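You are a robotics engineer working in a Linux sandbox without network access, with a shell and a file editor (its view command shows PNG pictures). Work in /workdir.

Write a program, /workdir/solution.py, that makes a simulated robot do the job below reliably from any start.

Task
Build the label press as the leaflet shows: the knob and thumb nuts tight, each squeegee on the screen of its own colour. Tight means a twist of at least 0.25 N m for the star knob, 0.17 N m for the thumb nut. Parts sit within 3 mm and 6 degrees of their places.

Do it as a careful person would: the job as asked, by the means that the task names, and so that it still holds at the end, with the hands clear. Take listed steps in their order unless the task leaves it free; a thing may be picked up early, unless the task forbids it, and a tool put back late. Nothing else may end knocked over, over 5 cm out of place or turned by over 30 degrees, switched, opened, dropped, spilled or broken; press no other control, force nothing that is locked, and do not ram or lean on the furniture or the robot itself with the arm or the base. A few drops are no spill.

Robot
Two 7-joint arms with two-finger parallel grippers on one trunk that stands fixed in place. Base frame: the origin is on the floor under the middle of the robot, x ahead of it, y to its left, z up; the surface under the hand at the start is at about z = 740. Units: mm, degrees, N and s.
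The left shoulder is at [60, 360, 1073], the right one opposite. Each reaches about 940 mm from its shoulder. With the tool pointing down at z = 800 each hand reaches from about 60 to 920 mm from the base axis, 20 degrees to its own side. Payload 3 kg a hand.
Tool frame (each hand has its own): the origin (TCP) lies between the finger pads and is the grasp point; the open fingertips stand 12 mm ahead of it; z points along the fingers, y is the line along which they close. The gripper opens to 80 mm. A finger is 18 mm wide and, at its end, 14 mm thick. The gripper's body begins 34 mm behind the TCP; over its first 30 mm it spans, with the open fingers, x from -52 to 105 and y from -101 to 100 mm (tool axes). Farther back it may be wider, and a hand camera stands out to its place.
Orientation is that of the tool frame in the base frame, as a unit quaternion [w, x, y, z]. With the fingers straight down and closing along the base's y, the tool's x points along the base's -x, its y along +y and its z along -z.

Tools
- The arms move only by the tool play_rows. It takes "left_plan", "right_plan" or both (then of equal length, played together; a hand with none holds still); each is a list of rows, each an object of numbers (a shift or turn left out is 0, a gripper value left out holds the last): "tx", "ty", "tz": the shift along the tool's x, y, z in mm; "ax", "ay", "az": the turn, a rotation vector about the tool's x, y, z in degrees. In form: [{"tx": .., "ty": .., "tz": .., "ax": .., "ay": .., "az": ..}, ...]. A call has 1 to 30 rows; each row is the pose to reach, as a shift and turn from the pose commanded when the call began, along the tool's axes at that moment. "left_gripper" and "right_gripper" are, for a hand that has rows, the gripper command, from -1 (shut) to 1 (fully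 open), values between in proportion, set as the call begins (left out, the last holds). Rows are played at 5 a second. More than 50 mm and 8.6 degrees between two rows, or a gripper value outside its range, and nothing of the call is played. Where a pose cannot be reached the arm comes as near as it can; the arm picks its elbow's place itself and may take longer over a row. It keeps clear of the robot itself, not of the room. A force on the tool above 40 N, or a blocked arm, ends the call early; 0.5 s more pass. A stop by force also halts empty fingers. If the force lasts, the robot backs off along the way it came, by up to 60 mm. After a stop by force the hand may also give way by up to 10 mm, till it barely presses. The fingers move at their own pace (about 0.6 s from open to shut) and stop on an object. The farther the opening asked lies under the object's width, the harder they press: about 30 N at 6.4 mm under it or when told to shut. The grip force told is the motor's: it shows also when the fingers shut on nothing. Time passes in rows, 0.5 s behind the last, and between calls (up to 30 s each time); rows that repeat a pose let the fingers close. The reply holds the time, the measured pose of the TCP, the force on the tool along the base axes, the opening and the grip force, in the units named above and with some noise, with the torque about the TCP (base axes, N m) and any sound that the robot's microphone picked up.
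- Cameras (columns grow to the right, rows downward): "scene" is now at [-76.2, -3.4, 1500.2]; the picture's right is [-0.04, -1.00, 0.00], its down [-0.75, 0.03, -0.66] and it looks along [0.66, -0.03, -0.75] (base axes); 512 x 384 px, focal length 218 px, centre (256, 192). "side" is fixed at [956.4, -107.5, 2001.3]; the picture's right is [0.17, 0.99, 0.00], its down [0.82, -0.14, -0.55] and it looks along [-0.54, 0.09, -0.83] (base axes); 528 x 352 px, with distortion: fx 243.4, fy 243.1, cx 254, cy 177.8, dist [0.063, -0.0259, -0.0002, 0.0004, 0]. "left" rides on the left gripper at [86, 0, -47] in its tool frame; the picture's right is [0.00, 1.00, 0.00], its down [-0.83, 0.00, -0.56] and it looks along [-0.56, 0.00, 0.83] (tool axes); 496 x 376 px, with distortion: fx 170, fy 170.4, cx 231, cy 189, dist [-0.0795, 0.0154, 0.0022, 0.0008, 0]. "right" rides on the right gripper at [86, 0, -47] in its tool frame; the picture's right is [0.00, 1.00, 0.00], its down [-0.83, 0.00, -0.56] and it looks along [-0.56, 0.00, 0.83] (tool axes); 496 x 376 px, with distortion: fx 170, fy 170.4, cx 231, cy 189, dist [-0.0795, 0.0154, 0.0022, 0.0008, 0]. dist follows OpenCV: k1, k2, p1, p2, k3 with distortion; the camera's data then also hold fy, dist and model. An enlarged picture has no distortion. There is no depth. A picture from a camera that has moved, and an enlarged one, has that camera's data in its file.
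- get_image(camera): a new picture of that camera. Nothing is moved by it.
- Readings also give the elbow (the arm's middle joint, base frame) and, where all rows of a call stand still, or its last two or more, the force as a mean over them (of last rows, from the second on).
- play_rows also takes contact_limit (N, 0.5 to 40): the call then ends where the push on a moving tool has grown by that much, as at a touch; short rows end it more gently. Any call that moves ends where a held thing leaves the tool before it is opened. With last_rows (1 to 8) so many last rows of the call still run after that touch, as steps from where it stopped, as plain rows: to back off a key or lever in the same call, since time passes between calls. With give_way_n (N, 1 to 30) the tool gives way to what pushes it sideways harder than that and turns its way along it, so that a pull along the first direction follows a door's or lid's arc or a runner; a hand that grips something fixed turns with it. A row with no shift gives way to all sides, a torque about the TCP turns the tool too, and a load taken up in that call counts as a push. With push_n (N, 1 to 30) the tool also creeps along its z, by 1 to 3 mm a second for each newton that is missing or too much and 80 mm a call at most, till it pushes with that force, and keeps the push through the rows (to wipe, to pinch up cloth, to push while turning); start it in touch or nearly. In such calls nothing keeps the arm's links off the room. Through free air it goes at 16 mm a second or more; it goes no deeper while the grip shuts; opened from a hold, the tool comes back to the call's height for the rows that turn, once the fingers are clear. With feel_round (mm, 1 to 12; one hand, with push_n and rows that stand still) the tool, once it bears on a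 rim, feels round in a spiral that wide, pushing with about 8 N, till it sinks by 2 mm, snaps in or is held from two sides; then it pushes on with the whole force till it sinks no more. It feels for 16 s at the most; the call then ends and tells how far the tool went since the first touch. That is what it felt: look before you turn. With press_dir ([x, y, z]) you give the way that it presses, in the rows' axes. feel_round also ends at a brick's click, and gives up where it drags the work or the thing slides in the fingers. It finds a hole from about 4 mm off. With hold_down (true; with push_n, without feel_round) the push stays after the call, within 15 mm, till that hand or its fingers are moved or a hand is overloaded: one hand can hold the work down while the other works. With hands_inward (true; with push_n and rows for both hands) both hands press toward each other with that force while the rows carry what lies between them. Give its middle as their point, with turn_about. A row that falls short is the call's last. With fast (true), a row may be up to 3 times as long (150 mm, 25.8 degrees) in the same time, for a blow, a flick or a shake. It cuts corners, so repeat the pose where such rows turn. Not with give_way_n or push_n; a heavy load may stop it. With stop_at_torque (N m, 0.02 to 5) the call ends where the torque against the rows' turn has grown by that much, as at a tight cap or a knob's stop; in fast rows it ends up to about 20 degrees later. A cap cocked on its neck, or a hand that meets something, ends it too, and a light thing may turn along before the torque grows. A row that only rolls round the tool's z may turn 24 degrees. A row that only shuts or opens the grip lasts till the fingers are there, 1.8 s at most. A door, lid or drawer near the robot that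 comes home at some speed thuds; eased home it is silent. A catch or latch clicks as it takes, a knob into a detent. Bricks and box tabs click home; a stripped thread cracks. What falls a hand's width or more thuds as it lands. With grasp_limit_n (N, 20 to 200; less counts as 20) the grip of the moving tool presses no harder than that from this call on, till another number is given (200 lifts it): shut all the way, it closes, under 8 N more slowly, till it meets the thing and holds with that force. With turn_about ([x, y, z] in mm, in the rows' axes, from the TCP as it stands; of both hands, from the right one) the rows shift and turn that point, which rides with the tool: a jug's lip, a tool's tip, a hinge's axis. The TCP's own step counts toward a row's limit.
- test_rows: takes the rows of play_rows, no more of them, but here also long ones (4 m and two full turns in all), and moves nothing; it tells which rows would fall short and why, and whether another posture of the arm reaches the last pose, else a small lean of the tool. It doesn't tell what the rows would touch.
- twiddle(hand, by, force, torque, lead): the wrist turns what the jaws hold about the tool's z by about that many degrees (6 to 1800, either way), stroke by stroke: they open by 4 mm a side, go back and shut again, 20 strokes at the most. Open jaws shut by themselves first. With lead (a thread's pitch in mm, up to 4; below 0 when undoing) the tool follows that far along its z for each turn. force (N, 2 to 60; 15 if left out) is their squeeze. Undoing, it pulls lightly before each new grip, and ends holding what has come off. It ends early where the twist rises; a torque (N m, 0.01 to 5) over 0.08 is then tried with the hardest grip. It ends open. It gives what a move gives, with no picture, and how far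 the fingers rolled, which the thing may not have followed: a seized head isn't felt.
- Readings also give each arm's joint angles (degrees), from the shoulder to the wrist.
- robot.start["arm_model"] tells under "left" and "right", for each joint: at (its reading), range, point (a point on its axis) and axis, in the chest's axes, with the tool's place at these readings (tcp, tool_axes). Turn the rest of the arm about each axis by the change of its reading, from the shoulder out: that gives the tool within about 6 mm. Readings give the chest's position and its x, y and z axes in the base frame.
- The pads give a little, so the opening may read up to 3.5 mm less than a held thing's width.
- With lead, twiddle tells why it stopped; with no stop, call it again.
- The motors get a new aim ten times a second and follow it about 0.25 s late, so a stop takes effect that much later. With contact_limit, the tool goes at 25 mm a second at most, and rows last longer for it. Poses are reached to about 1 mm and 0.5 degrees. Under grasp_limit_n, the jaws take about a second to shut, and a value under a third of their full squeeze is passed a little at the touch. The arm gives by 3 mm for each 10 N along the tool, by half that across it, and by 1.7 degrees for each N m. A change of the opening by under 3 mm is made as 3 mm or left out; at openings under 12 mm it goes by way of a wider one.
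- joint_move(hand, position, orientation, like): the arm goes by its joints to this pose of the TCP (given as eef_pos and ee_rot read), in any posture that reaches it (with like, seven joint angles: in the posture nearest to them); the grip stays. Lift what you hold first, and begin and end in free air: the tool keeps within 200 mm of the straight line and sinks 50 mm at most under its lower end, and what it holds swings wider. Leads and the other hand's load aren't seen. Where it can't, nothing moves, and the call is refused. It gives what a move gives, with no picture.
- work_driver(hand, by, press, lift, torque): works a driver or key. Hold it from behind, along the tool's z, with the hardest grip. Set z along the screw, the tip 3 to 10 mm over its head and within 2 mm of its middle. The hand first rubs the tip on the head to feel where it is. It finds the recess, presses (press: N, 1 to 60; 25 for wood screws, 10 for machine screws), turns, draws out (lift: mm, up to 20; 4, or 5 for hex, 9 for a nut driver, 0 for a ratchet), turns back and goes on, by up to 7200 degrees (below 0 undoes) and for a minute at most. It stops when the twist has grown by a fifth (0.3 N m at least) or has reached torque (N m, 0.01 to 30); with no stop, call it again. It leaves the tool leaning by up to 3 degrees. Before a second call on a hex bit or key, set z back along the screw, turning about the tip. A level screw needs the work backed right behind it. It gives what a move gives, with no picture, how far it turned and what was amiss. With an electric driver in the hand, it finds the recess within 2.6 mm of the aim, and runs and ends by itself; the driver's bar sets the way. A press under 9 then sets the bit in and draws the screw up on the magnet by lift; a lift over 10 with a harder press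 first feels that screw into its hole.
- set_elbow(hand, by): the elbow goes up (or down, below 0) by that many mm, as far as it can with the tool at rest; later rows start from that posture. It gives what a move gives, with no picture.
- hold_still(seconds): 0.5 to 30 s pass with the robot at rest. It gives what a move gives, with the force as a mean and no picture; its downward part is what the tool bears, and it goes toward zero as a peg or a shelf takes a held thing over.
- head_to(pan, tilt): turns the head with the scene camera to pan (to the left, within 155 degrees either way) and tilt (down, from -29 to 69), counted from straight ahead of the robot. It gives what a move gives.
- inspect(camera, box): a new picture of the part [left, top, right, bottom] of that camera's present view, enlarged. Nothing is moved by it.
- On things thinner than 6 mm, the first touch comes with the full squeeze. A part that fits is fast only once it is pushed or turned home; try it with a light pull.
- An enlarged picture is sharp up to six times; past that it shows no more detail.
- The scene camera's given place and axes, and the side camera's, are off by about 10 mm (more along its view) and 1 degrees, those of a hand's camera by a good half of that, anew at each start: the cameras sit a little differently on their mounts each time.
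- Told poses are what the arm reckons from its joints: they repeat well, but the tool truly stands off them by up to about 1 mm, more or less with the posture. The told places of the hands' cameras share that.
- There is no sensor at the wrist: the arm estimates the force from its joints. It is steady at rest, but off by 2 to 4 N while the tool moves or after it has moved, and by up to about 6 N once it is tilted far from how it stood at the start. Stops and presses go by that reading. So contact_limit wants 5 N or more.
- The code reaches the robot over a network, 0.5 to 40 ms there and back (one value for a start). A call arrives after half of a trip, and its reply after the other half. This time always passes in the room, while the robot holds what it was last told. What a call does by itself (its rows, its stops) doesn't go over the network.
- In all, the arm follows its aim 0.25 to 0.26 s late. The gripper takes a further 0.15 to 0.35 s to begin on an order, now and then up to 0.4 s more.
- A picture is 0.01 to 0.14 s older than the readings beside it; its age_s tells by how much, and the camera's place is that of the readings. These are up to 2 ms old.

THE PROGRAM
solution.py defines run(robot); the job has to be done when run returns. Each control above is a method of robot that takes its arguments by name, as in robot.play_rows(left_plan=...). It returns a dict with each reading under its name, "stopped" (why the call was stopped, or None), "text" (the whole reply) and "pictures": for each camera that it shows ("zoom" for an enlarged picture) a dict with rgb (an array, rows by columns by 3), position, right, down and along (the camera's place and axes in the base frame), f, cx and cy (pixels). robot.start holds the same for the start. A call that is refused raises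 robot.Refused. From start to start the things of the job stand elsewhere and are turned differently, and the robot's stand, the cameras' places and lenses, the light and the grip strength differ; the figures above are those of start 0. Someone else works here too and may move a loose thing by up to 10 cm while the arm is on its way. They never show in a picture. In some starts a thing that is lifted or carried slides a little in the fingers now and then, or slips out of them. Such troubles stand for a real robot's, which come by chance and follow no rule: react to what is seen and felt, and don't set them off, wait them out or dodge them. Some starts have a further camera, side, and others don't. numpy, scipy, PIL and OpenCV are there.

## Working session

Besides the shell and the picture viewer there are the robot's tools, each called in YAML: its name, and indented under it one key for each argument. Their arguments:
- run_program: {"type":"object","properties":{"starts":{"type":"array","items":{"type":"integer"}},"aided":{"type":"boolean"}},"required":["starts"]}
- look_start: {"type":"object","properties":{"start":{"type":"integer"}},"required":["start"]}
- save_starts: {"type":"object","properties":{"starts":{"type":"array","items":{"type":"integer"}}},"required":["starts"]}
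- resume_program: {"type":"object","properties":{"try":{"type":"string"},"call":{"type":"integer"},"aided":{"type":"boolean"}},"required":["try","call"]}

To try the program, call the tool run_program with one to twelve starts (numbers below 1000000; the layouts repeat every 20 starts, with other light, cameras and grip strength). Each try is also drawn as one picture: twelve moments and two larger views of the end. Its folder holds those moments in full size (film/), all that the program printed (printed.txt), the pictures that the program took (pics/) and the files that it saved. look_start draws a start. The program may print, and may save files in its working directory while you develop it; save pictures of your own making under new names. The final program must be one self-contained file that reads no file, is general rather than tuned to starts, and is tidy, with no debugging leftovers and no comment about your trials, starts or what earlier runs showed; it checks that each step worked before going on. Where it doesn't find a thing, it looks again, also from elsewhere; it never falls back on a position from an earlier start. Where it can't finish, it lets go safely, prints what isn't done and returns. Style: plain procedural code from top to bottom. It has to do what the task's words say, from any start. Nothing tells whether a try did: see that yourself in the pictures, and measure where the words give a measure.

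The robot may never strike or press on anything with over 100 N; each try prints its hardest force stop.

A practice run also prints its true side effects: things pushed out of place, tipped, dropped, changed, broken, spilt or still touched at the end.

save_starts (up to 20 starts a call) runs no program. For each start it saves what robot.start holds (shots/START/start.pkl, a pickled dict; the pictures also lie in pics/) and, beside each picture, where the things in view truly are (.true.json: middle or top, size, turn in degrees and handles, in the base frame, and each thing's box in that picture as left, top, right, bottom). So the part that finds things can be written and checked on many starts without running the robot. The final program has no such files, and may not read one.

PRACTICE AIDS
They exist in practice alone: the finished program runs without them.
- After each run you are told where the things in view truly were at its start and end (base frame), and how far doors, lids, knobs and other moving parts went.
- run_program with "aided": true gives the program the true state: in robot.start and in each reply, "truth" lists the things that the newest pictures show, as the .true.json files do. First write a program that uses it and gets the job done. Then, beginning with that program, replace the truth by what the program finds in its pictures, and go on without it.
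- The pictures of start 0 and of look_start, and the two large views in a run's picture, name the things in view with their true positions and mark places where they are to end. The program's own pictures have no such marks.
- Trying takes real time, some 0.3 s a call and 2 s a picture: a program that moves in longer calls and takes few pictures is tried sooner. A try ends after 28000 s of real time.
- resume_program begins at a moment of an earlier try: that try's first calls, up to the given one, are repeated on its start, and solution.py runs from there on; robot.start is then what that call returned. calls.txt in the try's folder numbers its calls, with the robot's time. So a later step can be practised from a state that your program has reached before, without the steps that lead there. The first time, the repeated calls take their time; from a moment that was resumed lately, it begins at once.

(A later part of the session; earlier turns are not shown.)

```bash
cd /workdir; wc -l src/*.py; ls dev; ls runs | tail -20
```

```text
   24 src/p00_head.py
   68 src/p10_geom.py
   83 src/p20_parts.py
  145 src/p30_edges.py
   43 src/p40_fit.py
  162 src/p50_motion.py
  116 src/p60_camera.py
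  147 src/p70_find.py
   74 src/p75_plan.py
  225 src/p80_handle.py
   77 src/p90_run.py
 1164 total
all.png
ba.py
e1.py
e2.py
e3.py
e4.py
explib.py
g1.py
g2.py
g3.py
g4.py
g5.py
h1.py
h1.txt
h2.pkl
h2.py
m.png
m2.png
mk.sh
mont.py
mounts.pkl
multi.py
off.py
offset.py
orth.py
pf.py
quick.py
show.py
src_018
t1.py
t2.py
t3.py
t4.py
t5.py
t6.py
vis.py
wrap.py
018_start15
018_start17
018_start18
018_start19
018_start3
018_start4
018_start6
018_start9
019_start20
019_start22
019_start24
019_start25
019_start27
019_start28
019_start30
019_start32
019_start33
019_start34
019_start36
019_start37
```

```bash
cd /workdir; cat src/p00_head.py src/p10_geom.py src/p20_parts.py
```

```text
"""Builds the label press in the leaflet's order.

Each hand calibrates its camera, finds the parts by colour and shape, and measures both the held part
and its seat just before fitting it. Lengths are in mm, angles in degrees, poses are 4 x 4 matrices.
"""
import functools
import itertools

import cv2
import numpy as np
from numpy.linalg import inv, norm
from scipy.optimize import least_squares
from scipy.spatial.transform import Rotation

UP = np.array([0.0, 0.0, 1.0])
SIDE = {"left": 1, "right": -1}
TABLE_Z, BOARD_Z = 740.0, 749.0
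TRAVEL_Z = 910.0

state = {}


class Trouble(Exception):
    """A step that could not be done."""


# ---------------------------------------------------------------- frames and shapes

def turn_z(degrees):
    return Rotation.from_euler("z", degrees, degrees=True).as_matrix()


def turn_by(vector):
    return Rotation.from_rotvec(vector, degrees=True).as_matrix()


def frame(position=(0, 0, 0), rotation=np.eye(3)):
    matrix = np.eye(4)
    matrix[:3, :3], matrix[:3, 3] = rotation, position
    return matrix


def flat(x, y, z, yaw=0.0):
    return frame((x, y, z), turn_z(yaw))


def apply(pose, points):
    return np.asarray(points, float) @ pose[:3, :3].T + pose[:3, 3]


def yaw_of(pose):
    return np.degrees(np.arctan2(pose[1, 0] - pose[0, 1], pose[0, 0] + pose[1, 1]))


def wrap(angle, period=360.0):
    return (angle + period / 2) % period - period / 2


def unit(vectors):
    return vectors / np.maximum(norm(vectors, axis=-1, keepdims=True), 1e-9)


def box(x0, x1, y0, y1, z0, z1, fillet=0.0):
    return "box", np.array([x0, y0, z0], float), np.array([x1, y1, z1], float), fillet


def rod(x, y, radius, z0, z1):
    return "rod", np.array([x, y]), radius, z0, z1


def hole(x, y, radius, z):
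    return "hole", np.array([x, y]), radius, z


def lobed(radius, depth, lobes, z0, z1):
    return "lobed", radius, depth, lobes, z0, z1


def distance_to(solids, points):
    """How far each point lies from the nearest solid; below 0 inside one."""
    nearest = np.full(len(points), np.inf)
    for solid in solids:
        if solid[0] == "hole":
            continue
        if solid[0] == "box":
            over = np.maximum(solid[1] - points, points - solid[2])
        else:
            centre, radius = solid[1:3] if solid[0] == "rod" else (0, solid[1] - solid[2] / 3)
            over = np.c_[norm(points[:, :2] - centre, axis=1) - radius,
                         np.maximum(solid[-2] - points[:, 2], points[:, 2] - solid[-1])]
        nearest = np.minimum(nearest, norm(np.maximum(over, 0), axis=1) + np.minimum(over.max(1), 0))
    return nearest


# ---------------------------------------------------------------- the parts
# Each part's frame has its origin in the middle of its underside, z up.

QUARTERS = ((1, 0), (0, 1), (-1, 0), (0, -1))
POST, PEG = (0.0, 50.0), (0.0, -74.0)
COLOURS = ("red", "yellow", "black", "blue")
ARM_YAW = {"black": 0.0, "red": 90.0, "yellow": 180.0, "blue": 270.0}

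SOLIDS = {
    "base": [box(-65, 65, -125, 125, 0, 12, 1.5), rod(*POST, 7.9, 12, 88.4), rod(*POST, 4, 90, 104.6),
             rod(36, 14, 7.9, 12, 51), hole(36, 14, 3.8, 51), box(-8, 8, -82, -66, 12, 32.6)],
    "platen": [box(-12.7, 12.7, -12.7, 12.7, 0, 34), box(-28, 28, -28, 28, 34, 44, 3.0)],
    "spacer": [rod(0, 0, 14, 0, 30), hole(0, 0, 8.55, 30)],
    "ring": [rod(0, 0, 19, 0, 10), hole(0, 0, 8.55, 10)],
    "collar": [rod(0, 0, 16, 0, 8), hole(0, 0, 8.55, 8)],
    "hub": [box(-48, 48, -48, 48, 0, 7.8), rod(0, 0, 17, 7.8, 30), hole(0, 0, 8.55, 30),
            box(48, 92, -16, 16, 0, 7.8), box(-92, -48, -16, 16, 0, 7.8),
            box(-16, 16, 48, 92, 0, 7.8), box(-16, 16, -92, -48, 0, 7.8)]
           + [solid for x, y in QUARTERS for solid in (rod(34 * x, 34 * y, 3, 7.8, 19.7), rod(64 * x, 64 * y, 3, 7.8, 27.5),
                                                       hole(36 * (x + y), 36 * (x - y), 3.75, 7.9))],
    "pin": [rod(0, 0, 3, 0, 28), rod(0, 0, 7.95, 28.3, 45)],
    "knob": [rod(0, 0, 12.6, 0, 5.8), lobed(19.7, 2.9, 6, 5.8, 19.4), hole(0, 0, 4.3, 19.9)],
    "nut": [rod(0, 0, 8.3, 0, 3.35), rod(0, 0, 11.8, 3.35, 15.9), hole(0, 0, 3.3, 16)],
    "screen": [box(-45, 45, 4, 16, 0, 14), box(-45, 45, -72, -60, 0, 14), box(-45, -33, -60, 4, 0, 14),
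               box(33, 45, -60, 4, 0, 14), box(-33, 33, -60, 4, 0, 0.6), box(-11.8, 11.8, 16, 72, 0, 10),
               hole(0, 32, 3.8, 10), hole(0, 62, 3.8, 10), box(-29, 29, -72, -69, 14, 27), box(-29, 29, -63, -60, 14, 27),
               box(-29, -26, -69, -63, 14, 27), box(26, 29, -69, -63, 14, 27)],
    "squeegee": [box(-25, 25, -2, 2, 0, 12), box(-27, 27, -7, 7, 12, 38, 2.2)],
    "leaflet": [box(0.36 * z, 150, -215, 215, z, z + 20) for z in range(0, 280, 20)],
}
HEIGHT = {"base": 106, "platen": 44, "spacer": 30, "ring": 10, "collar": 8, "hub": 30, "pin": 46, "knob": 20,
          "nut": 16, "screen": 27, "squeegee": 38, "leaflet": 280}
RADIUS = {"base": 142, "platen": 40, "spacer": 14, "ring": 19, "collar": 16, "hub": 94, "pin": 8, "knob": 20,
          "nut": 12, "screen": 85, "squeegee": 28, "leaflet": 265}
# The turn after which a part looks the same again; round parts have none.
PERIOD = {"base": 360, "platen": 90, "hub": 90, "knob": 60, "screen": 360, "squeegee": 180}

# For each part, in the leaflet's order: the hand that fits it, the part that carries it and its pose on that part.
PLAN = {"platen": ("right", "base", flat(*PEG, 12.7)), "spacer": ("right", "base", flat(*POST, 12.7)),
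        "ring": ("right", "base", flat(*POST, 42.7)), "hub": ("right", "base", flat(*POST, 52.7)),
        "pin": ("right", "hub", flat(36, -36, -20)), "collar": ("right", "hub", flat(0, 0, 30)),
        "knob": ("right", "base", flat(*POST, 90.5))}
PLAN.update({f"{c} screen": ("left", "hub", flat(0, 0, 0, ARM_YAW[c]) @ flat(0, -96, 8)) for c in COLOURS})
PLAN.update({f"{c} nut": ("right", "hub", flat(0, 0, 0, ARM_YAW[c]) @ flat(0, -64, 18)) for c in COLOURS})
PLAN.update({f"{c} squeegee": ("left", f"{c} screen", flat(0, -66, 15)) for c in COLOURS})

# How the pads can hold each part: the grip point, the part's width there and the turns of the hand.
ANY_TURN = range(0, 360, 30)
GRIPS = {"platen": [((0, 0, 40), 56, (0, 90, 180, 270))],
         "spacer": [((0, 0, 30), 28, ANY_TURN)], "ring": [((0, 0, 13.5), 38, ANY_TURN)],
         "hub": [((0, 0, 27), 34, (45, 135, 225, 315))], "pin": [((0, 0, 43), 16, ANY_TURN)],
         "collar": [((0, 0, 13.5), 32, ANY_TURN)], "knob": [((0, 0, 15), 37, range(0, 360, 60))],
         "nut": [((0, 0, 14.5), 23.6, ANY_TURN), ((0, 0, 18), 23.6, ANY_TURN)],
         "screen": [((0, 30, 14), 23.6, (270,)), ((39, -16, 16), 12, (90, 270)), ((-39, -16, 16), 12, (90, 270))],
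         "squeegee": [((0, 0, 33), 14, (0, 180)), ((0, 0, 35), 54, (90, 270))]}
BASE_GRIPS = [((*PEG, 28), 16, (0, 180)), ((*POST, 78), 16, (90, 270))]
# How far above its seat a part meets its pin or hole.
ENTRY = {"platen": 22, "spacer": 94, "ring": 64, "hub": 54, "pin": 28, "collar": 24, "knob": 16, "screen": 20,
         "nut": 10, "squeegee": 12}
# How far above its seat the hand lets a part slide down the post, because the post's top is at the palm.
SLIDE = {"spacer": 33, "ring": 20}
# How far above its seat a part may stop once it is on its pins or at the start of its thread.
ENGAGED = {"platen": 11, "spacer": 37, "ring": 24, "hub": 11, "pin": 11, "collar": 2, "knob": 10.5, "screen": 7,
           "nut": 7.7, "squeegee": 3}
# For each threaded part: the pitch, the twist to stop at (N m) and the lowest grip over its seat.
THREAD = {"knob": (1.25, 0.34, 15.0), "nut": (1.0, 0.24, 17.5)}


def kind_of(name):
    return name.split()[-1]


def shown_solids(name):
    """The pin's shaft and a squeegee's blade are out of sight while the part stands."""
    return SOLIDS[kind_of(name)][kind_of(name) in ("pin", "squeegee"):]


def hand_solids(opening):
    fingers = [box(-9.5, 9.5, *sorted((side * (opening / 2 + low), side * (opening / 2 + high))), far, near)
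               for side in (-1, 1) for low, high, near, far in ((0, 14, 12, -6), (5, 19, -6, -14), (7, 26, -14, -34))]
    return fingers + [box(-20, 20, -101, 101, -130, -34), box(-53, -20, -22, 22, -90, -45), rod(0, 0, 48, -230, -100)]
```

```bash
cd /workdir; cat src/p30_edges.py src/p40_fit.py src/p50_motion.py
```

```text
# ---------------------------------------------------------------- matching shapes to pictures

def spaced(length, step):
    count = max(2, int(length / step))
    return (np.arange(count) + 0.5) / count


def box_edges(solid, eye, step):
    _, low, high, fillet = solid
    ends = np.array([low + fillet, high - fillet])
    for along, a, b in ((0, 1, 2), (1, 2, 0), (2, 0, 1)):
        share = spaced(ends[1, along] - ends[0, along], step)
        for i, j in ((0, 0), (0, 1), (1, 0), (1, 1)):
            faces = int((eye[a] > ends[i, a]) == i) + int((eye[b] > ends[j, b]) == j)
            if faces == 0 or (fillet and faces == 2):
                continue
            points = np.zeros((len(share), 3))
            points[:, along] = ends[0, along] + share * (ends[1, along] - ends[0, along])
            points[:, a], points[:, b] = ends[i, a], ends[j, b]
            tangents = np.tile(np.eye(3)[along], (len(share), 1))
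            if fillet:
                out = unit(np.cross(tangents, points - eye))
                points += fillet * out * np.sign(out[:, [a]] * (2 * i - 1) + out[:, [b]] * (2 * j - 1))
            yield points, tangents


def round_edges(solid, eye, step):
    if solid[0] == "lobed":
        _, radius, depth, lobes, *levels = solid
        centre = np.zeros(2)
    else:
        _, centre, radius, *levels = solid
        depth, lobes = 0.0, 0
    angle = 2 * np.pi * spaced(max(2 * np.pi * radius, 14 * step), step)
    out = np.c_[np.cos(angle), np.sin(angle)]
    side = np.c_[-out[:, 1], out[:, 0]]
    reach = radius - depth / 2 * (1 - np.cos(lobes * angle))
    rim = centre + reach[:, None] * out
    along = unit(reach[:, None] * side - (depth / 2 * lobes * np.sin(lobes * angle))[:, None] * out)
    facing = ((eye[:2] - rim) * np.c_[along[:, 1], -along[:, 0]]).sum(1) > 0
    for z in levels:
        cap = (eye[2] > z) == (z == levels[-1])
        seen = np.full(len(rim), cap) | (facing & (solid[0] != "hole"))
        yield np.c_[rim, np.full(len(rim), z)][seen], np.c_[along, np.zeros(len(rim))][seen]
    away = eye[:2] - centre
    if solid[0] == "rod" and norm(away) > radius:
        heights = levels[0] + spaced(levels[1] - levels[0], step) * (levels[1] - levels[0])
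        for sign in (-1, 1):
            at = np.arctan2(away[1], away[0]) + sign * np.arccos(radius / norm(away))
            foot = centre + radius * np.array([np.cos(at), np.sin(at)])
            yield np.c_[np.tile(foot, (len(heights), 1)), heights], np.tile(UP, (len(heights), 1))


def blocked(solids, points, eye, margin):
    """Which points the solids, grown by margin, hide from the eye."""
    ray = eye - points
    ray[np.abs(ray) < 1e-6] = 1e-6
    hidden = np.zeros(len(points), bool)
    for solid in solids:
        if solid[0] == "box":
            grow = margin - 0.45 * solid[3]
            a, b = (solid[1] - grow - points) / ray, (solid[2] + grow - points) / ray
            first, last = np.minimum(a, b).max(1), np.maximum(a, b).min(1)
        elif solid[0] == "hole":
            continue
        else:
            centre, radius = (solid[1], solid[2]) if solid[0] == "rod" else (0, solid[1] - solid[2] * (margin < 0))
            a, b = (solid[-2] - margin - points[:, 2]) / ray[:, 2], (solid[-1] + margin - points[:, 2]) / ray[:, 2]
            offset, speed = points[:, :2] - centre, (ray[:, :2] ** 2).sum(1)
            middle = -(offset * ray[:, :2]).sum(1) / speed
            square = middle ** 2 - ((offset ** 2).sum(1) - (radius + margin) ** 2) / speed
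            half = np.where(square > 0, np.sqrt(np.abs(square)), -1.0)
            first, last = np.maximum(np.minimum(a, b), middle - half), np.minimum(np.maximum(a, b), middle + half)
        hidden |= (last > np.maximum(first, 0)) & (first < 1)
    return hidden


def edges_of(solids, eye, step):
    pieces = [piece for solid in solids
              for piece in (box_edges if solid[0] == "box" else round_edges)(solid, eye, step)]
    return np.vstack([p for p, _ in pieces]), np.vstack([t for _, t in pieces])


def pixels_of(view, points):
    local = (np.asarray(points, float) - view["pose"][:3, 3]) @ view["pose"][:3, :3]
    x, y = (local[..., i] / np.maximum(local[..., 2], 1.0) for i in (0, 1))
    if view["lens"] is not None:
        k1, k2, p1, p2 = view["lens"][:4]
        r = x * x + y * y
        k = 1 + k1 * r + k2 * r * r
        x, y = x * k + 2 * p1 * x * y + p2 * (r + 2 * x * x), y * k + p1 * (r + 2 * y * y) + 2 * p2 * x * y
    return np.stack([x, y], -1) * view["focal"] + view["centre"]


def inside(view, pixels, border=4):
    height, width = view["image"].shape[:2]
    return ((pixels > border) & (pixels < (width - 1 - border, height - 1 - border))).all(-1)


def sample(image, pixels):
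    grid = pixels.reshape(len(pixels), -1, 2).astype(np.float32)
    values = cv2.remap(image, grid, None, cv2.INTER_LINEAR, borderMode=cv2.BORDER_REPLICATE)
    return values.reshape(pixels.shape[:-1] + image.shape[2:])


def normals_of(view, points, tangents):
    along = unit(pixels_of(view, points + 0.2 * tangents) - pixels_of(view, points))
    return np.stack([-along[..., 1], along[..., 0]], -1)


def visible_edges(view, solids, pose, step, others=()):
    """Edge points and directions of a posed shape that this view shows, in the shape's own frame."""
    eye = view["pose"][:3, 3]
    points, tangents = edges_of(solids, apply(inv(pose), eye), step)
    world = apply(pose, points)
    keep = ~blocked(solids, points, apply(inv(pose), eye), -0.15) & inside(view, pixels_of(view, world))
    for shape, place, margin in list(others) + view["screened"]:
        keep &= ~blocked(shape, apply(inv(place), world), apply(inv(place), eye), margin)
    return points[keep], tangents[keep]


def edge_offsets(view, pixels, normals, reach):
    """How far along its normal the likeliest edge lies from each pixel, and how clear that edge is."""
    steps = np.arange(-np.ceil(reach) - 1.5, np.ceil(reach) + 1.6, 0.5)
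    sideways = np.c_[normals[:, 1], -normals[:, 0]]
    line = pixels[:, None] + steps[:, None] * normals[:, None]
    profile = sum(sample(view["image"], line + shift * sideways[:, None]) for shift in (-2, -1, 0, 1, 2)) / 5
    slope = norm(profile[:, 2:] - profile[:, :-2], axis=2)
    before, middle, after, steps = slope[:, :-2], slope[:, 1:-1], slope[:, 2:], steps[2:-2]
    merit = np.where((middle > before) & (middle >= after), middle, 0) ** 0.7 * np.exp(-(steps / reach) ** 2)
    best = np.arange(len(pixels)), merit.argmax(1)
    bend = np.maximum(2 * middle[best] - before[best] - after[best], 1e-6)
    offsets = steps[best[1]] + np.clip(0.25 * (after[best] - before[best]) / bend, -0.25, 0.25)
    return offsets, np.clip(middle[best] / view["grain"] - 1.0, 0, 3) / 3 * (merit[best] > 0)


def make_view(picture, pose):
    image = cv2.GaussianBlur(picture["rgb"].astype(np.float32), (0, 0), 0.9)
    slope = norm(image[1:, 1:] - image[1:, :-1], axis=2), norm(image[1:, 1:] - image[:-1, 1:], axis=2)
    return {"image": image, "pose": pose, "lens": picture.get("dist"), "screened": [],
            "focal": np.array([picture["f"], picture.get("fy", picture["f"])]),
            "centre": np.array([picture["cx"], picture["cy"]]) - 0.5,
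            "grain": max(0.6, float(np.median(np.minimum(*slope))) * 1.3)}


def scale_of(view, position):
    """Pixels per mm there."""
    return view["focal"][0] / max(20.0, apply(inv(view["pose"]), position)[2])


def refine(views, solids, pose, spread, others=(), axes=None, reach=2.0):
    """Fits the shape's edges to the pictures; gives the pose and the share of edges that were met.

    spread is how far the pose may be off: three shifts and three turns, along and about the axes given.
    """
    axes = pose if axes is None else axes
    local, change, spread = inv(axes) @ pose, np.zeros(6), np.asarray(spread, float)

    def posed(values):
        return axes @ frame(values[:3], turn_by(values[3:])) @ local

    for span in reach * np.array([1, 0.8, 0.55, 0.4, 0.25, 0.2]):
        pose, slopes, offsets, weights, limits = posed(change), [], [], [], []
        for view in views:
            scale = scale_of(view, pose[:3, 3])
            points, tangents = visible_edges(view, solids, pose, max(0.7, 4 / scale), others)
            if len(points) < 5:
                continue
            pixels = pixels_of(view, apply(pose, points))
            normals = normals_of(view, apply(pose, points), tangents @ pose[:3, :3].T)
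            offset, clear = edge_offsets(view, pixels, normals, max(2.5, span * scale))
            moved = [pixels_of(view, apply(posed(change + 0.01 * d), points)) - pixels for d in np.eye(6)]
            slopes.append(100 * (np.array(moved) * normals).sum(2).T)
            offsets.append(offset)
            weights.append(clear)
            limits.append(np.full(len(offset), max(0.7, 0.2 * scale, 0.35 * span * scale)))
        if sum(map(len, offsets)) < 12:
            return pose, 0.0
        slopes, offsets, weights, limits = map(np.concatenate, (slopes, offsets, weights, limits))
        update = np.zeros(6)
        for _ in range(6):
            weighted = slopes.T * weights / (1 + ((offsets - slopes @ update) / limits) ** 2) / (2.5 * limits) ** 2
            update = np.linalg.solve(weighted @ slopes + np.diag(spread ** -2), weighted @ offsets - change / spread ** 2)
        change += update
    met = np.abs(offsets - slopes @ update) < 1.5 * limits
    return posed(change), float(np.mean(met * np.minimum(2 * weights, 1)))


# ---------------------------------------------------------------- moving the arms

def act(name, **arguments):
    try:
        reply = getattr(state["robot"], name)(**arguments)
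    except state["robot"].Refused as refusal:
        raise Trouble(f"{name} was refused: {refusal}") from refusal
    if "left_eef_pos" in reply:
        state["readings"], state["settled"] = reply, name == "hold_still"
    return reply


def reading(hand, name):
    return state["readings"][f"{hand}_{name}"]


def tool_of(hand):
    w, x, y, z = reading(hand, "ee_rot")
    return frame(reading(hand, "eef_pos"), Rotation.from_quat([x, y, z, w]).as_matrix())


def settle():
    if not state["settled"]:
        act("hold_still", seconds=0.5)


def pointing_down(position, yaw=0.0, lean=0.0):
    """A tool pose. At yaw 0 the camera is on the robot's side; lean tips the fingers away from the camera."""
    return frame(position, turn_z(yaw) @ turn_by([0, -lean, 0]) @ np.diag([-1.0, 1.0, -1.0]))


def shifted(pose, shift):
    return frame(shift) @ pose


def shoulder_of(hand):
    return np.array([60.0, 360.0 * SIDE[hand], 1073.0])


def bearing_of(hand, position):
    away = position - shoulder_of(hand)
    return np.degrees(np.arctan2(away[1], away[0]))


def heading_of(tool):
    return yaw_of(tool @ pointing_down((0, 0, 0)))


def twist_of(hand, pose):
    """How far the hand is turned from the middle of its range."""
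    return wrap(heading_of(pose) - bearing_of(hand, pose[:3, 3]) + 28 * SIDE[hand])


def stretch_of(hand, pose):
    """The distance from shoulder to wrist that this pose needs."""
    away = apply(inv(pose), shoulder_of(hand)) + [0, 0, 207]
    return np.hypot(norm(away[:2]) - 88, away[2])


def within_reach(hand, pose):
    return 300 < stretch_of(hand, pose) < 706 and abs(twist_of(hand, pose)) < 168


def play(hand, poses, **options):
    origin = inv(tool_of(hand))
    rows = []
    for pose in poses:
        step = origin @ pose
        numbers = np.r_[step[:3, 3], Rotation.from_matrix(step[:3, :3]).as_rotvec(degrees=True)]
        rows.append(dict(zip(("tx", "ty", "tz", "ax", "ay", "az"), map(float, numbers))))
    return act("play_rows", **{hand + "_plan": rows}, **options)


def move(hand, goal, step):
    """Goes straight to the pose, turning the way the wrist allows."""
    for _ in range(8):
        start = tool_of(hand)
        yaw = (twist_of(hand, goal) + bearing_of(hand, goal[:3, 3])
               - twist_of(hand, start) - bearing_of(hand, start[:3, 3]))
        tilt = Rotation.from_matrix(start[:3, :3].T @ turn_z(-yaw) @ goal[:3, :3]).as_rotvec(degrees=True)
        shift = goal[:3, 3] - start[:3, 3]
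        count = int(max(norm(shift) / step, np.hypot(yaw, norm(tilt)) / 7.5)) + 1
        shares = np.arange(1, min(count, 22) + 1) / count
        reply = play(hand, [frame(start[:3, 3] + s * shift, turn_z(s * yaw) @ start[:3, :3] @ turn_by(s * tilt))
                            for s in shares])
        if reply["stopped"]:
            raise Trouble(f"the {hand} hand was {reply['stopped']}")
        if count <= 22:
            break


def miss_of(hand, goal):
    error = inv(tool_of(hand)) @ goal
    return norm(error[:3, 3]), np.degrees(Rotation.from_matrix(error[:3, :3]).magnitude())


def move_exactly(hand, goal):
    for _ in range(3):
        move(hand, goal, 15.0)
        settle()
        if np.abs(tool_of(hand) - goal)[:3, 3].max() < 0.65 and miss_of(hand, goal)[1] < 0.55:
            break


def lower(hand, level, step):
    """Goes straight down, slowly, to this level or until it touches. Tells if it got there untouched."""
    start = tool_of(hand)
    depth = start[2, 3] - level
    count = int(np.clip(depth / step, 2, 27))
    poses = [shifted(start, -depth * min(1, k / count) * UP) for k in range(1, count + 3)]
    stopped = play(hand, poses, contact_limit=8)["stopped"]
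    settle()
    return not stopped


def rise(hand):
    here = tool_of(hand)
    if here[2, 3] < TRAVEL_Z - 5:
        move(hand, shifted(here, (TRAVEL_Z - here[2, 3]) * UP), 25.0)


def arrive(hand, goal):
    """Goes straight to the pose and tells if the hand got there."""
    for step in (35.0, 25.0):
        move(hand, goal, step)
        if miss_of(hand, goal)[0] < 6 and miss_of(hand, goal)[1] < 5:
            return True
    return False


def skew_of(hand):
    """How far the arm has wound itself round the shoulder."""
    return abs(wrap(reading(hand, "joint angles")[0] + SIDE[hand] * bearing_of(hand, tool_of(hand)[:3, 3])))


def travel(hand, goal):
    """Goes up, across at a safe height and down to the pose, by way of the parking place if the arm is wound up."""
    above = shifted(goal, max(0.0, TRAVEL_Z - goal[2, 3]) * UP)
    for again in (False, True):
        rise(hand)
        if again or (skew_of(hand) > 55 and miss_of(hand, above)[0] > 100):
            park(hand)
        if arrive(hand, above) and (goal[2, 3] >= TRAVEL_Z or arrive(hand, goal)):
            return
    raise Trouble(f"the {hand} hand did not get to where it was sent")


def set_jaws(hand, opening):
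    act("play_rows", **{hand + "_plan": [{"tz": 0.0}] * 4, hand + "_gripper": float(np.clip(opening / 40 - 1, -1, 1))})
    return reading(hand, "gripper_width")


def park(hand):
    """Takes the hand to its own side, high up, and puts the elbow straight up."""
    pose = pointing_down((430, 400 * SIDE[hand], 1030))
    rise(hand)
    arrive(hand, pose)
    if skew_of(hand) > 20 or miss_of(hand, pose)[0] > 6:
        act("joint_move", hand=hand, position=pose[:3, 3].tolist(), orientation=[0, 0, 1, 0],
            like=[-6, -28, 0, 153, 0, 55, -6])
```

```bash
cd /workdir; cat src/p60_camera.py src/p70_find.py src/p75_plan.py
```

```text
# ---------------------------------------------------------------- the hand cameras

def camera_of(hand):
    return tool_of(hand) @ state["mount"][hand]


def photograph(hand, points):
    """An enlarged picture that takes in these points."""
    settle()
    wide = dict(state["wide"][hand], pose=camera_of(hand))
    pixels = pixels_of(wide, points)
    size = np.array(wide["image"].shape[1::-1], float)
    span = size * np.clip((np.ptp(pixels, axis=0) / size).max(), 1 / 6, 0.95)
    corner = np.clip((pixels.min(0) + pixels.max(0) - span) / 2, 0, size - span)
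    reply = act("inspect", camera=hand, box=[int(round(v)) for v in np.r_[corner, corner + span]])
    view = make_view(reply["pictures"]["zoom"], wide["pose"])
    view.update(hand=hand, tool=tool_of(hand))
    view["screened"] = [(hand_solids(reading(hand, "gripper_width")), view["tool"], 1.2)]
    if state["held"]:
        view["screened"].append((SOLIDS[kind_of(state["held"])], view["tool"] @ state["in hand"], 2.0))
    return view


def ring_round(centre, radius):
    angles = np.radians(np.arange(0, 360, 30))
    return centre + radius * np.c_[np.cos(angles), np.sin(angles), 0 * angles]


def viewpoint(hand, target, distance, yaw=0.0, slant=15.0, lean=0.0):
    """The tool pose whose camera sees the target from this distance, slant degrees off the tool's axis."""
    pose = pointing_down((0, 0, 0), yaw, lean)
    sight = np.array([-np.sin(np.radians(slant)), 0, np.cos(np.radians(slant))])
    return shifted(pose, target - apply(pose, state["mount"][hand][:3, 3] + distance * sight))


def rays_of(view, pixels):
    flat_rays = (np.asarray(pixels, float) - view["centre"]) / view["focal"]
    return unit(np.c_[flat_rays, np.ones(len(flat_rays))])


def on_level(view, pixels, height):
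    rays = rays_of(view, pixels) @ view["pose"][:3, :3].T
    return view["pose"][:3, 3] + rays * ((height - view["pose"][2, 3]) / np.minimum(rays[:, 2:], -0.05))


def texture_marks(view, middle):
    """SIFT marks of the table, taken from the picture as it would look from straight above."""
    steps = np.arange(-220, 220, 0.8)
    x, y = np.meshgrid(middle[0] + steps, middle[1] + steps)
    pixels = pixels_of(view, np.dstack([x, y, np.full(x.shape, BOARD_Z)]))
    grey = cv2.cvtColor(sample(view["image"], pixels).astype(np.uint8), cv2.COLOR_RGB2GRAY)
    mask = inside(view, pixels, 12).astype(np.uint8)
    marks, codes = cv2.SIFT_create(1500, contrastThreshold=0.008, enable_precise_upscale=True).detectAndCompute(grey, mask)
    places = middle + np.array([(steps[0] + 0.8 * m.pt[0], steps[0] + 0.8 * m.pt[1], 0) for m in marks])
    return places, rays_of(view, pixels_of(view, places)), codes


def mount_from_texture(views, middle, mount):
    """The camera's pose on the hand that makes the rays to the same marks meet."""
    pairs = []
    for (one, a), (two, b) in itertools.combinations([(v["tool"], texture_marks(v, middle)) for v in views], 2):
        found = [(m.queryIdx, m.trainIdx) for m, second in cv2.BFMatcher().knnMatch(a[2], b[2], k=2)
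                 if m.distance < 0.78 * second.distance and norm(a[0][m.queryIdx] - b[0][m.trainIdx]) < 45]
        if found:
            i, j = np.array(found).T
            pairs.append((one, a[1][i], two, b[1][j]))

    def gaps(change):
        trial = mount @ frame(change[:3], turn_by(change[3:]))
        misses = [change / [40, 40, 40, 4, 4, 4]]
        for one, rays_one, two, rays_two in pairs:
            one, two = one @ trial, two @ trial
            misses.append(unit(np.cross(rays_one @ one[:3, :3].T, rays_two @ two[:3, :3].T)) @ (two - one)[:3, 3])
        return np.concatenate(misses)

    change = np.zeros(6)
    for scale in (4.0, 1.5, 0.5):
        change = least_squares(gaps, change, loss="cauchy", f_scale=scale).x
    return mount @ frame(change[:3], turn_by(change[3:])), int((np.abs(gaps(change)) < 1.0).sum())


def tray_middle(hand):
    return np.array([605.0, 310.0 * SIDE[hand], BOARD_Z])


def survey(hand):
    """Pictures of this hand's side of the table from several wrist turns."""
    views = []
    for distance, yaw, slant, lean in ((330, 0, 12, 0), (280, 85, 22, 0), (280, 165, 18, 0),
                                       (270, 60, 30, -15), (270, -55, 25, 0), (290, 0, 15, 22)):
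        travel(hand, viewpoint(hand, tray_middle(hand), distance, -yaw * SIDE[hand], slant, lean))
        act("hold_still", seconds=1.0)
        views.append(photograph(hand, ring_round(tray_middle(hand), 0.58 * distance)))
    return views


def calibrate(hand):
    """Finds how the camera sits on the hand and how it renders wood. Returns the survey's views."""
    picture = state["robot"].start["pictures"][hand]
    axes = state["start tool"][hand][:3, :3].T @ np.array([picture["right"], picture["down"], picture["along"]]).T
    state["mount"][hand] = frame((86, 0, -47), Rotation.from_matrix(axes).as_matrix())
    state["wide"][hand] = make_view(picture, None)
    views = []
    for _ in range(2):
        views += survey(hand)
        state["mount"][hand], marks = mount_from_texture(views, tray_middle(hand), state["mount"][hand])
        if marks > 200:
            break
    else:
        raise Trouble(f"the {hand} camera could not be calibrated")
    for view in views:
        view["pose"] = view["tool"] @ state["mount"][hand]
    state["wood"][hand] = np.median([np.median(np.log(view["image"] + 8), (0, 1)) for view in views], 0)
    return views


# ---------------------------------------------------------------- finding parts by colour and outline

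# Colours as log(red / green) and log(blue / green), each less that of the table's wood.
TINTS = {"wood": (0.0, 0.0), "grey": (-0.15, 0.22), "red": (0.95, 0.24), "yellow": (0.08, -0.75),
         "blue": (-0.45, 0.8), "orange": (0.46, -0.37), "green": (-0.45, 0.12), "violet": (0.0, 0.6)}
PAINT = {"base": "green", "platen": "light", "spacer": "black", "ring": "yellow", "collar": "light", "hub": "grey",
         "pin": "orange", "knob": "grey", "nut": "yellow", "leaflet": "light"}
OUTLINE_LEVEL = {"base": 9, "platen": 42, "spacer": 29, "ring": 9, "collar": 7, "hub": 7, "pin": 44, "knob": 19,
                 "nut": 15, "screen": 13, "squeegee": 36}
CELL = 1.5


def hand_mask(view):
    """Which pixels show the hand or what it holds."""
    height, width = view["image"].shape[:2]
    pixels = np.mgrid[2:width:4, 2:height:4].T
    eye = view["pose"][:3, 3]
    points = apply(view["pose"], 400 * rays_of(view, pixels.reshape(-1, 2)))
    hidden = sum(blocked(solids, apply(inv(place), points), apply(inv(place), eye), margin + 1)
                 for solids, place, margin in view["screened"])
    return cv2.resize(hidden.reshape(pixels.shape[:2]).astype(np.float32), (width, height)) > 0


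def paint_map(view, name):
    """How much each pixel looks like this part's colour, from 0 to 1; NaN on the hand."""
    paint = PAINT.get(kind_of(name), name.split()[0])
    if paint not in view:
        logs = np.log(view["image"] + 8) - state["wood"][view["hand"]]
        nearness = {tint: 1 / np.square(1e-3 + np.square(logs[..., ::2] - logs[..., 1:2] - centre).sum(2))
                    for tint, centre in TINTS.items()}
        shade = {"black": 0.3 - 1.5 * logs.mean(2), "light": 1.0 + 1.5 * logs.mean(2)}.get(paint, 1.0)
        share = nearness.get(paint, nearness["grey"]) / sum(nearness.values())
        view[paint] = np.where(hand_mask(view), np.nan, share * np.clip(shade, 0, 1)).astype(np.float32)
    return view[paint]


def level_grid(centre, reach, z):
    steps = CELL * np.arange(-int(reach / CELL), int(reach / CELL) + 1)
    x, y = np.meshgrid(centre[0] + steps, centre[1] + steps)
    return np.c_[x.ravel(), y.ravel(), np.full(x.size, z)], x.shape


def paint_at(views, name, points, shape):
    """How well the views agree that these points have the part's colour."""
    values = []
    for view in views:
        pixels = pixels_of(view, points).reshape(shape + (2,))
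        values.append(np.where(inside(view, pixels, 1), sample(paint_map(view, name), pixels), np.nan))
    values = np.ma.masked_invalid(values)
    return (values.mean(0) * (0.4 + 0.6 * np.sqrt(values.min(0)))).filled(0.0)


def outline_kernel(kind, pose, level):
    """Weights that sum the colour inside the part's cross-section, less that in a band round it."""
    points, shape = level_grid((0, 0), RADIUS[kind] + 8, level)
    points = apply(inv(pose), points)
    solid = distance_to(SOLIDS[kind], points) < 0
    for _, centre, radius, _ in (s for s in SOLIDS[kind] if s[0] == "hole" and s[3] < points[0, 2] + 3):
        solid &= norm(points[:, :2] - centre, axis=1) > radius
    solid = solid.reshape(shape).astype(np.float32)
    band = cv2.dilate(solid, cv2.getStructuringElement(cv2.MORPH_ELLIPSE, (7, 7))) - solid
    return solid / solid.sum() - band / band.sum()


def others_than(*names, margin=0.5):
    return [(SOLIDS[kind_of(name)], pose, margin) for name, pose in state["pose"].items() if name not in names]


def moving_with(name):
    """The base and the hub take the rest of the press with them."""
    return state["fitted"] if name in ("base", "hub") and name in state["fitted"] else [name]


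def set_pose(name, pose):
    change = pose @ inv(state["pose"].setdefault(name, pose))
    for part in moving_with(name):
        state["pose"][part] = change @ state["pose"][part]


def rests_of(name):
    """The levels on which the part may stand, its own first."""
    kind = kind_of(name)
    if kind in ("base", "pin", "squeegee"):
        return [{"base": TABLE_Z, "pin": BOARD_Z + 2, "squeegee": BOARD_Z + 1}[kind]]
    return [BOARD_Z, TABLE_Z, TABLE_Z + 13] + [TABLE_Z + 61] * ("hub" in state["fitted"])


def outline_matches(views, name, centre, reach, floor):
    """The few poses on this floor at which the part's colour and outline fit best, with their scores."""
    kind, level = kind_of(name), OUTLINE_LEVEL[kind_of(name)]
    points, shape = level_grid(centre, reach + RADIUS[kind], floor + level)
    paint = paint_at(views, name, points, shape).astype(np.float32)
    for solids, pose, _ in others_than(*moving_with(name)):
        near = norm(points[:, :2] - pose[:2, 3], axis=1) < 150
        paint.ravel()[np.flatnonzero(near)[distance_to(solids, apply(inv(pose), points[near])) < 2]] = 0
    yaws = np.arange(0, PERIOD.get(kind, 1), min(15.0, 250 / RADIUS[kind]))
    scores = np.array([cv2.filter2D(paint, -1, outline_kernel(kind, flat(0, 0, 0, yaw), level),
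                                    borderType=cv2.BORDER_CONSTANT).ravel() for yaw in yaws])
    matches = []
    for _ in range(5):
        turn, cell = np.unravel_index(scores.argmax(), scores.shape)
        matches.append((scores[turn, cell], flat(*points[cell, :2], floor, yaws[turn])))
        alike = np.abs(wrap(yaws - yaws[turn])) < (60 if PERIOD.get(kind) == 360 else 360)
        scores[np.ix_(alike, norm(points - points[cell], axis=1) < RADIUS[kind])] = -1
    return [(score, pose) for score, pose in matches if score > max(0.3, 0.75 * matches[0][0])]


def locate(views, name, centre, reach, rests):
    """Searches the views for the part, up to reach from this centre. Notes its pose and tells if it was found."""
    best, others = 0.35, others_than(*moving_with(name))
    for score, pose in [match for rest in rests for match in outline_matches(views, name, centre, reach, rest)]:
        pose, support = refine(views, shown_solids(name), pose, (4, 4, 0.3, 0.01, 0.01, 5), others, reach=4.0)
        if score ** 0.5 * support > best:
            best = score ** 0.5 * support
            set_pose(name, pose)
    return best > 0.35


def search(hand, name, centre):
    """Looks for the part round this place, then farther off, each time from two sides."""
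    for offset in ((0, 0), (-130, 0), (0, 150), (0, -150), (110, 0)):
        spot, views = np.r_[centre[:2] + offset, BOARD_Z], []
        for yaw in (0, -70 * SIDE[hand]):
            pose = viewpoint(hand, spot, 290, yaw)
            if free_to_turn(hand, pose):
                travel(hand, pose)
                views.append(photograph(hand, ring_round(spot, 180)))
        if views and locate(views, name, spot, 170, rests_of(name)):
            return
    raise Trouble(f"the {name} was not found")


def locate_leaflet(views):
    """Finds the foot of the standing leaflet, the longest straight edge of white, so that the hands keep off it."""
    points, shape = level_grid((800, 0), 480, TABLE_Z + 2)
    white = cv2.erode(paint_at(views, "leaflet", points, shape).astype(np.float32), np.ones((3, 9))) > 0.3
    fronts = points[np.flatnonzero(white & ~np.roll(white, 1, axis=1))] - (4 * CELL, 0, 0)
    fronts, best = fronts[fronts[:, 0] > 700], []
    for yaw in np.arange(-30, 30, 0.5):
        local = fronts @ turn_z(yaw)
        counts, ends = np.histogram(local[:, 0], np.arange(500, 1200, 2.0))
        line = local[np.abs(local[:, 0] - ends[counts.argmax()] - 1) < 4]
        if len(line) > max(len(best), 100):
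            best, middle = line, np.percentile(line, (1, 99), axis=0).mean(0)
            state["pose"]["leaflet"] = flat(*(turn_z(yaw) @ middle)[:2], TABLE_Z, yaw)


# ---------------------------------------------------------------- choosing grips

@functools.lru_cache
def hand_points(opening):
    """Points all over the front of the hand, with its camera."""
    pieces = []
    for _, low, high, _ in [s for s in hand_solids(opening) if s[0] == "box"] + [box(55, 110, -18, 18, -75, -44)]:
        low = np.maximum(low, (-200, -200, -75))
        axes = [np.linspace(a, b, int((b - a) / step) + 2) for a, b, step in zip(low, high, (4, 4, 10))]
        pieces.append(np.stack(np.meshgrid(*axes), -1).reshape(-1, 3))
    return np.vstack(pieces)


def awkwardness(hand, tool, opening, things):
    """Grows as the hand comes near these things or the end of its reach; endless if the pose can't be used."""
    if not within_reach(hand, tool):
        return np.inf
    points, gaps = apply(tool, hand_points(opening)), [99.0]
    for name, pose in things.items():
        kind, local = kind_of(name), apply(inv(pose), points)
        near = (norm(local[:, :2], axis=1) < RADIUS[kind] + 15) & (local[:, 2] < HEIGHT[kind] + 15)
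        if near.any():
            gaps.append(distance_to(SOLIDS[kind], local[near]).min())
    if min(gaps) < 0.3:
        return np.inf
    strain = (twist_of(hand, tool) / 190) ** 4 + np.exp((stretch_of(hand, tool) - 720) / 25)
    return np.exp(-np.array(gaps) / 4).sum() + strain


def free_to_turn(hand, tool):
    """Whether the hand reaches this pose and can turn round there without touching the leaflet."""
    leaflet = state["pose"].get("leaflet", flat(1e4, 0, 0))
    return within_reach(hand, tool) and distance_to(SOLIDS["leaflet"], apply(inv(leaflet) @ tool, [(0, 0, -45)])) > 108


def like_turns(kind):
    """The turns about z that leave the part as it was."""
    return [flat(0, 0, 0, yaw) for yaw in range(0, 360, PERIOD.get(kind, 30))]


def seat_of(name):
    return state["pose"][PLAN[name][1]] @ PLAN[name][2]


def jaws_for(width):
    return min(80.0, width + 10.0)


def best_turn(hand, name, grip, width):
    """Of the like ways to seat the part, the one that suits the hand best: its awkwardness and turn."""
    options = []
    for turn in like_turns(kind_of(name)):
        seat = seat_of(name) @ turn @ flat(0, 0, SLIDE.get(name, 0))
        options.append((awkwardness(hand, seat @ grip, jaws_for(width), {**state["pose"], name: seat}), turn))
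    return min(options, key=lambda option: option[0])


def choose_grip(hand, name, grips):
    """The tool's pose on the part, and the width there, that suit both taking it and fitting it."""
    options = []
    for rank, (point, width, yaws) in enumerate(grips):
        fitting = {}
        for yaw in yaws:
            grip, like = pointing_down(point, yaw), yaw % PERIOD.get(kind_of(name), 1)
            if like not in fitting:
                fitting[like] = best_turn(hand, name, grip, width)[0] if name in PLAN else 0.0
            taking = awkwardness(hand, state["pose"][name] @ grip, jaws_for(width), state["pose"])
            options.append((taking + fitting[like] + 2 * (rank > 0), grip, width))
    cost, grip, width = min(options, key=lambda option: option[0])
    if cost == np.inf:
        raise Trouble(f"there is no room to grip the {name}")
    return grip, width
```

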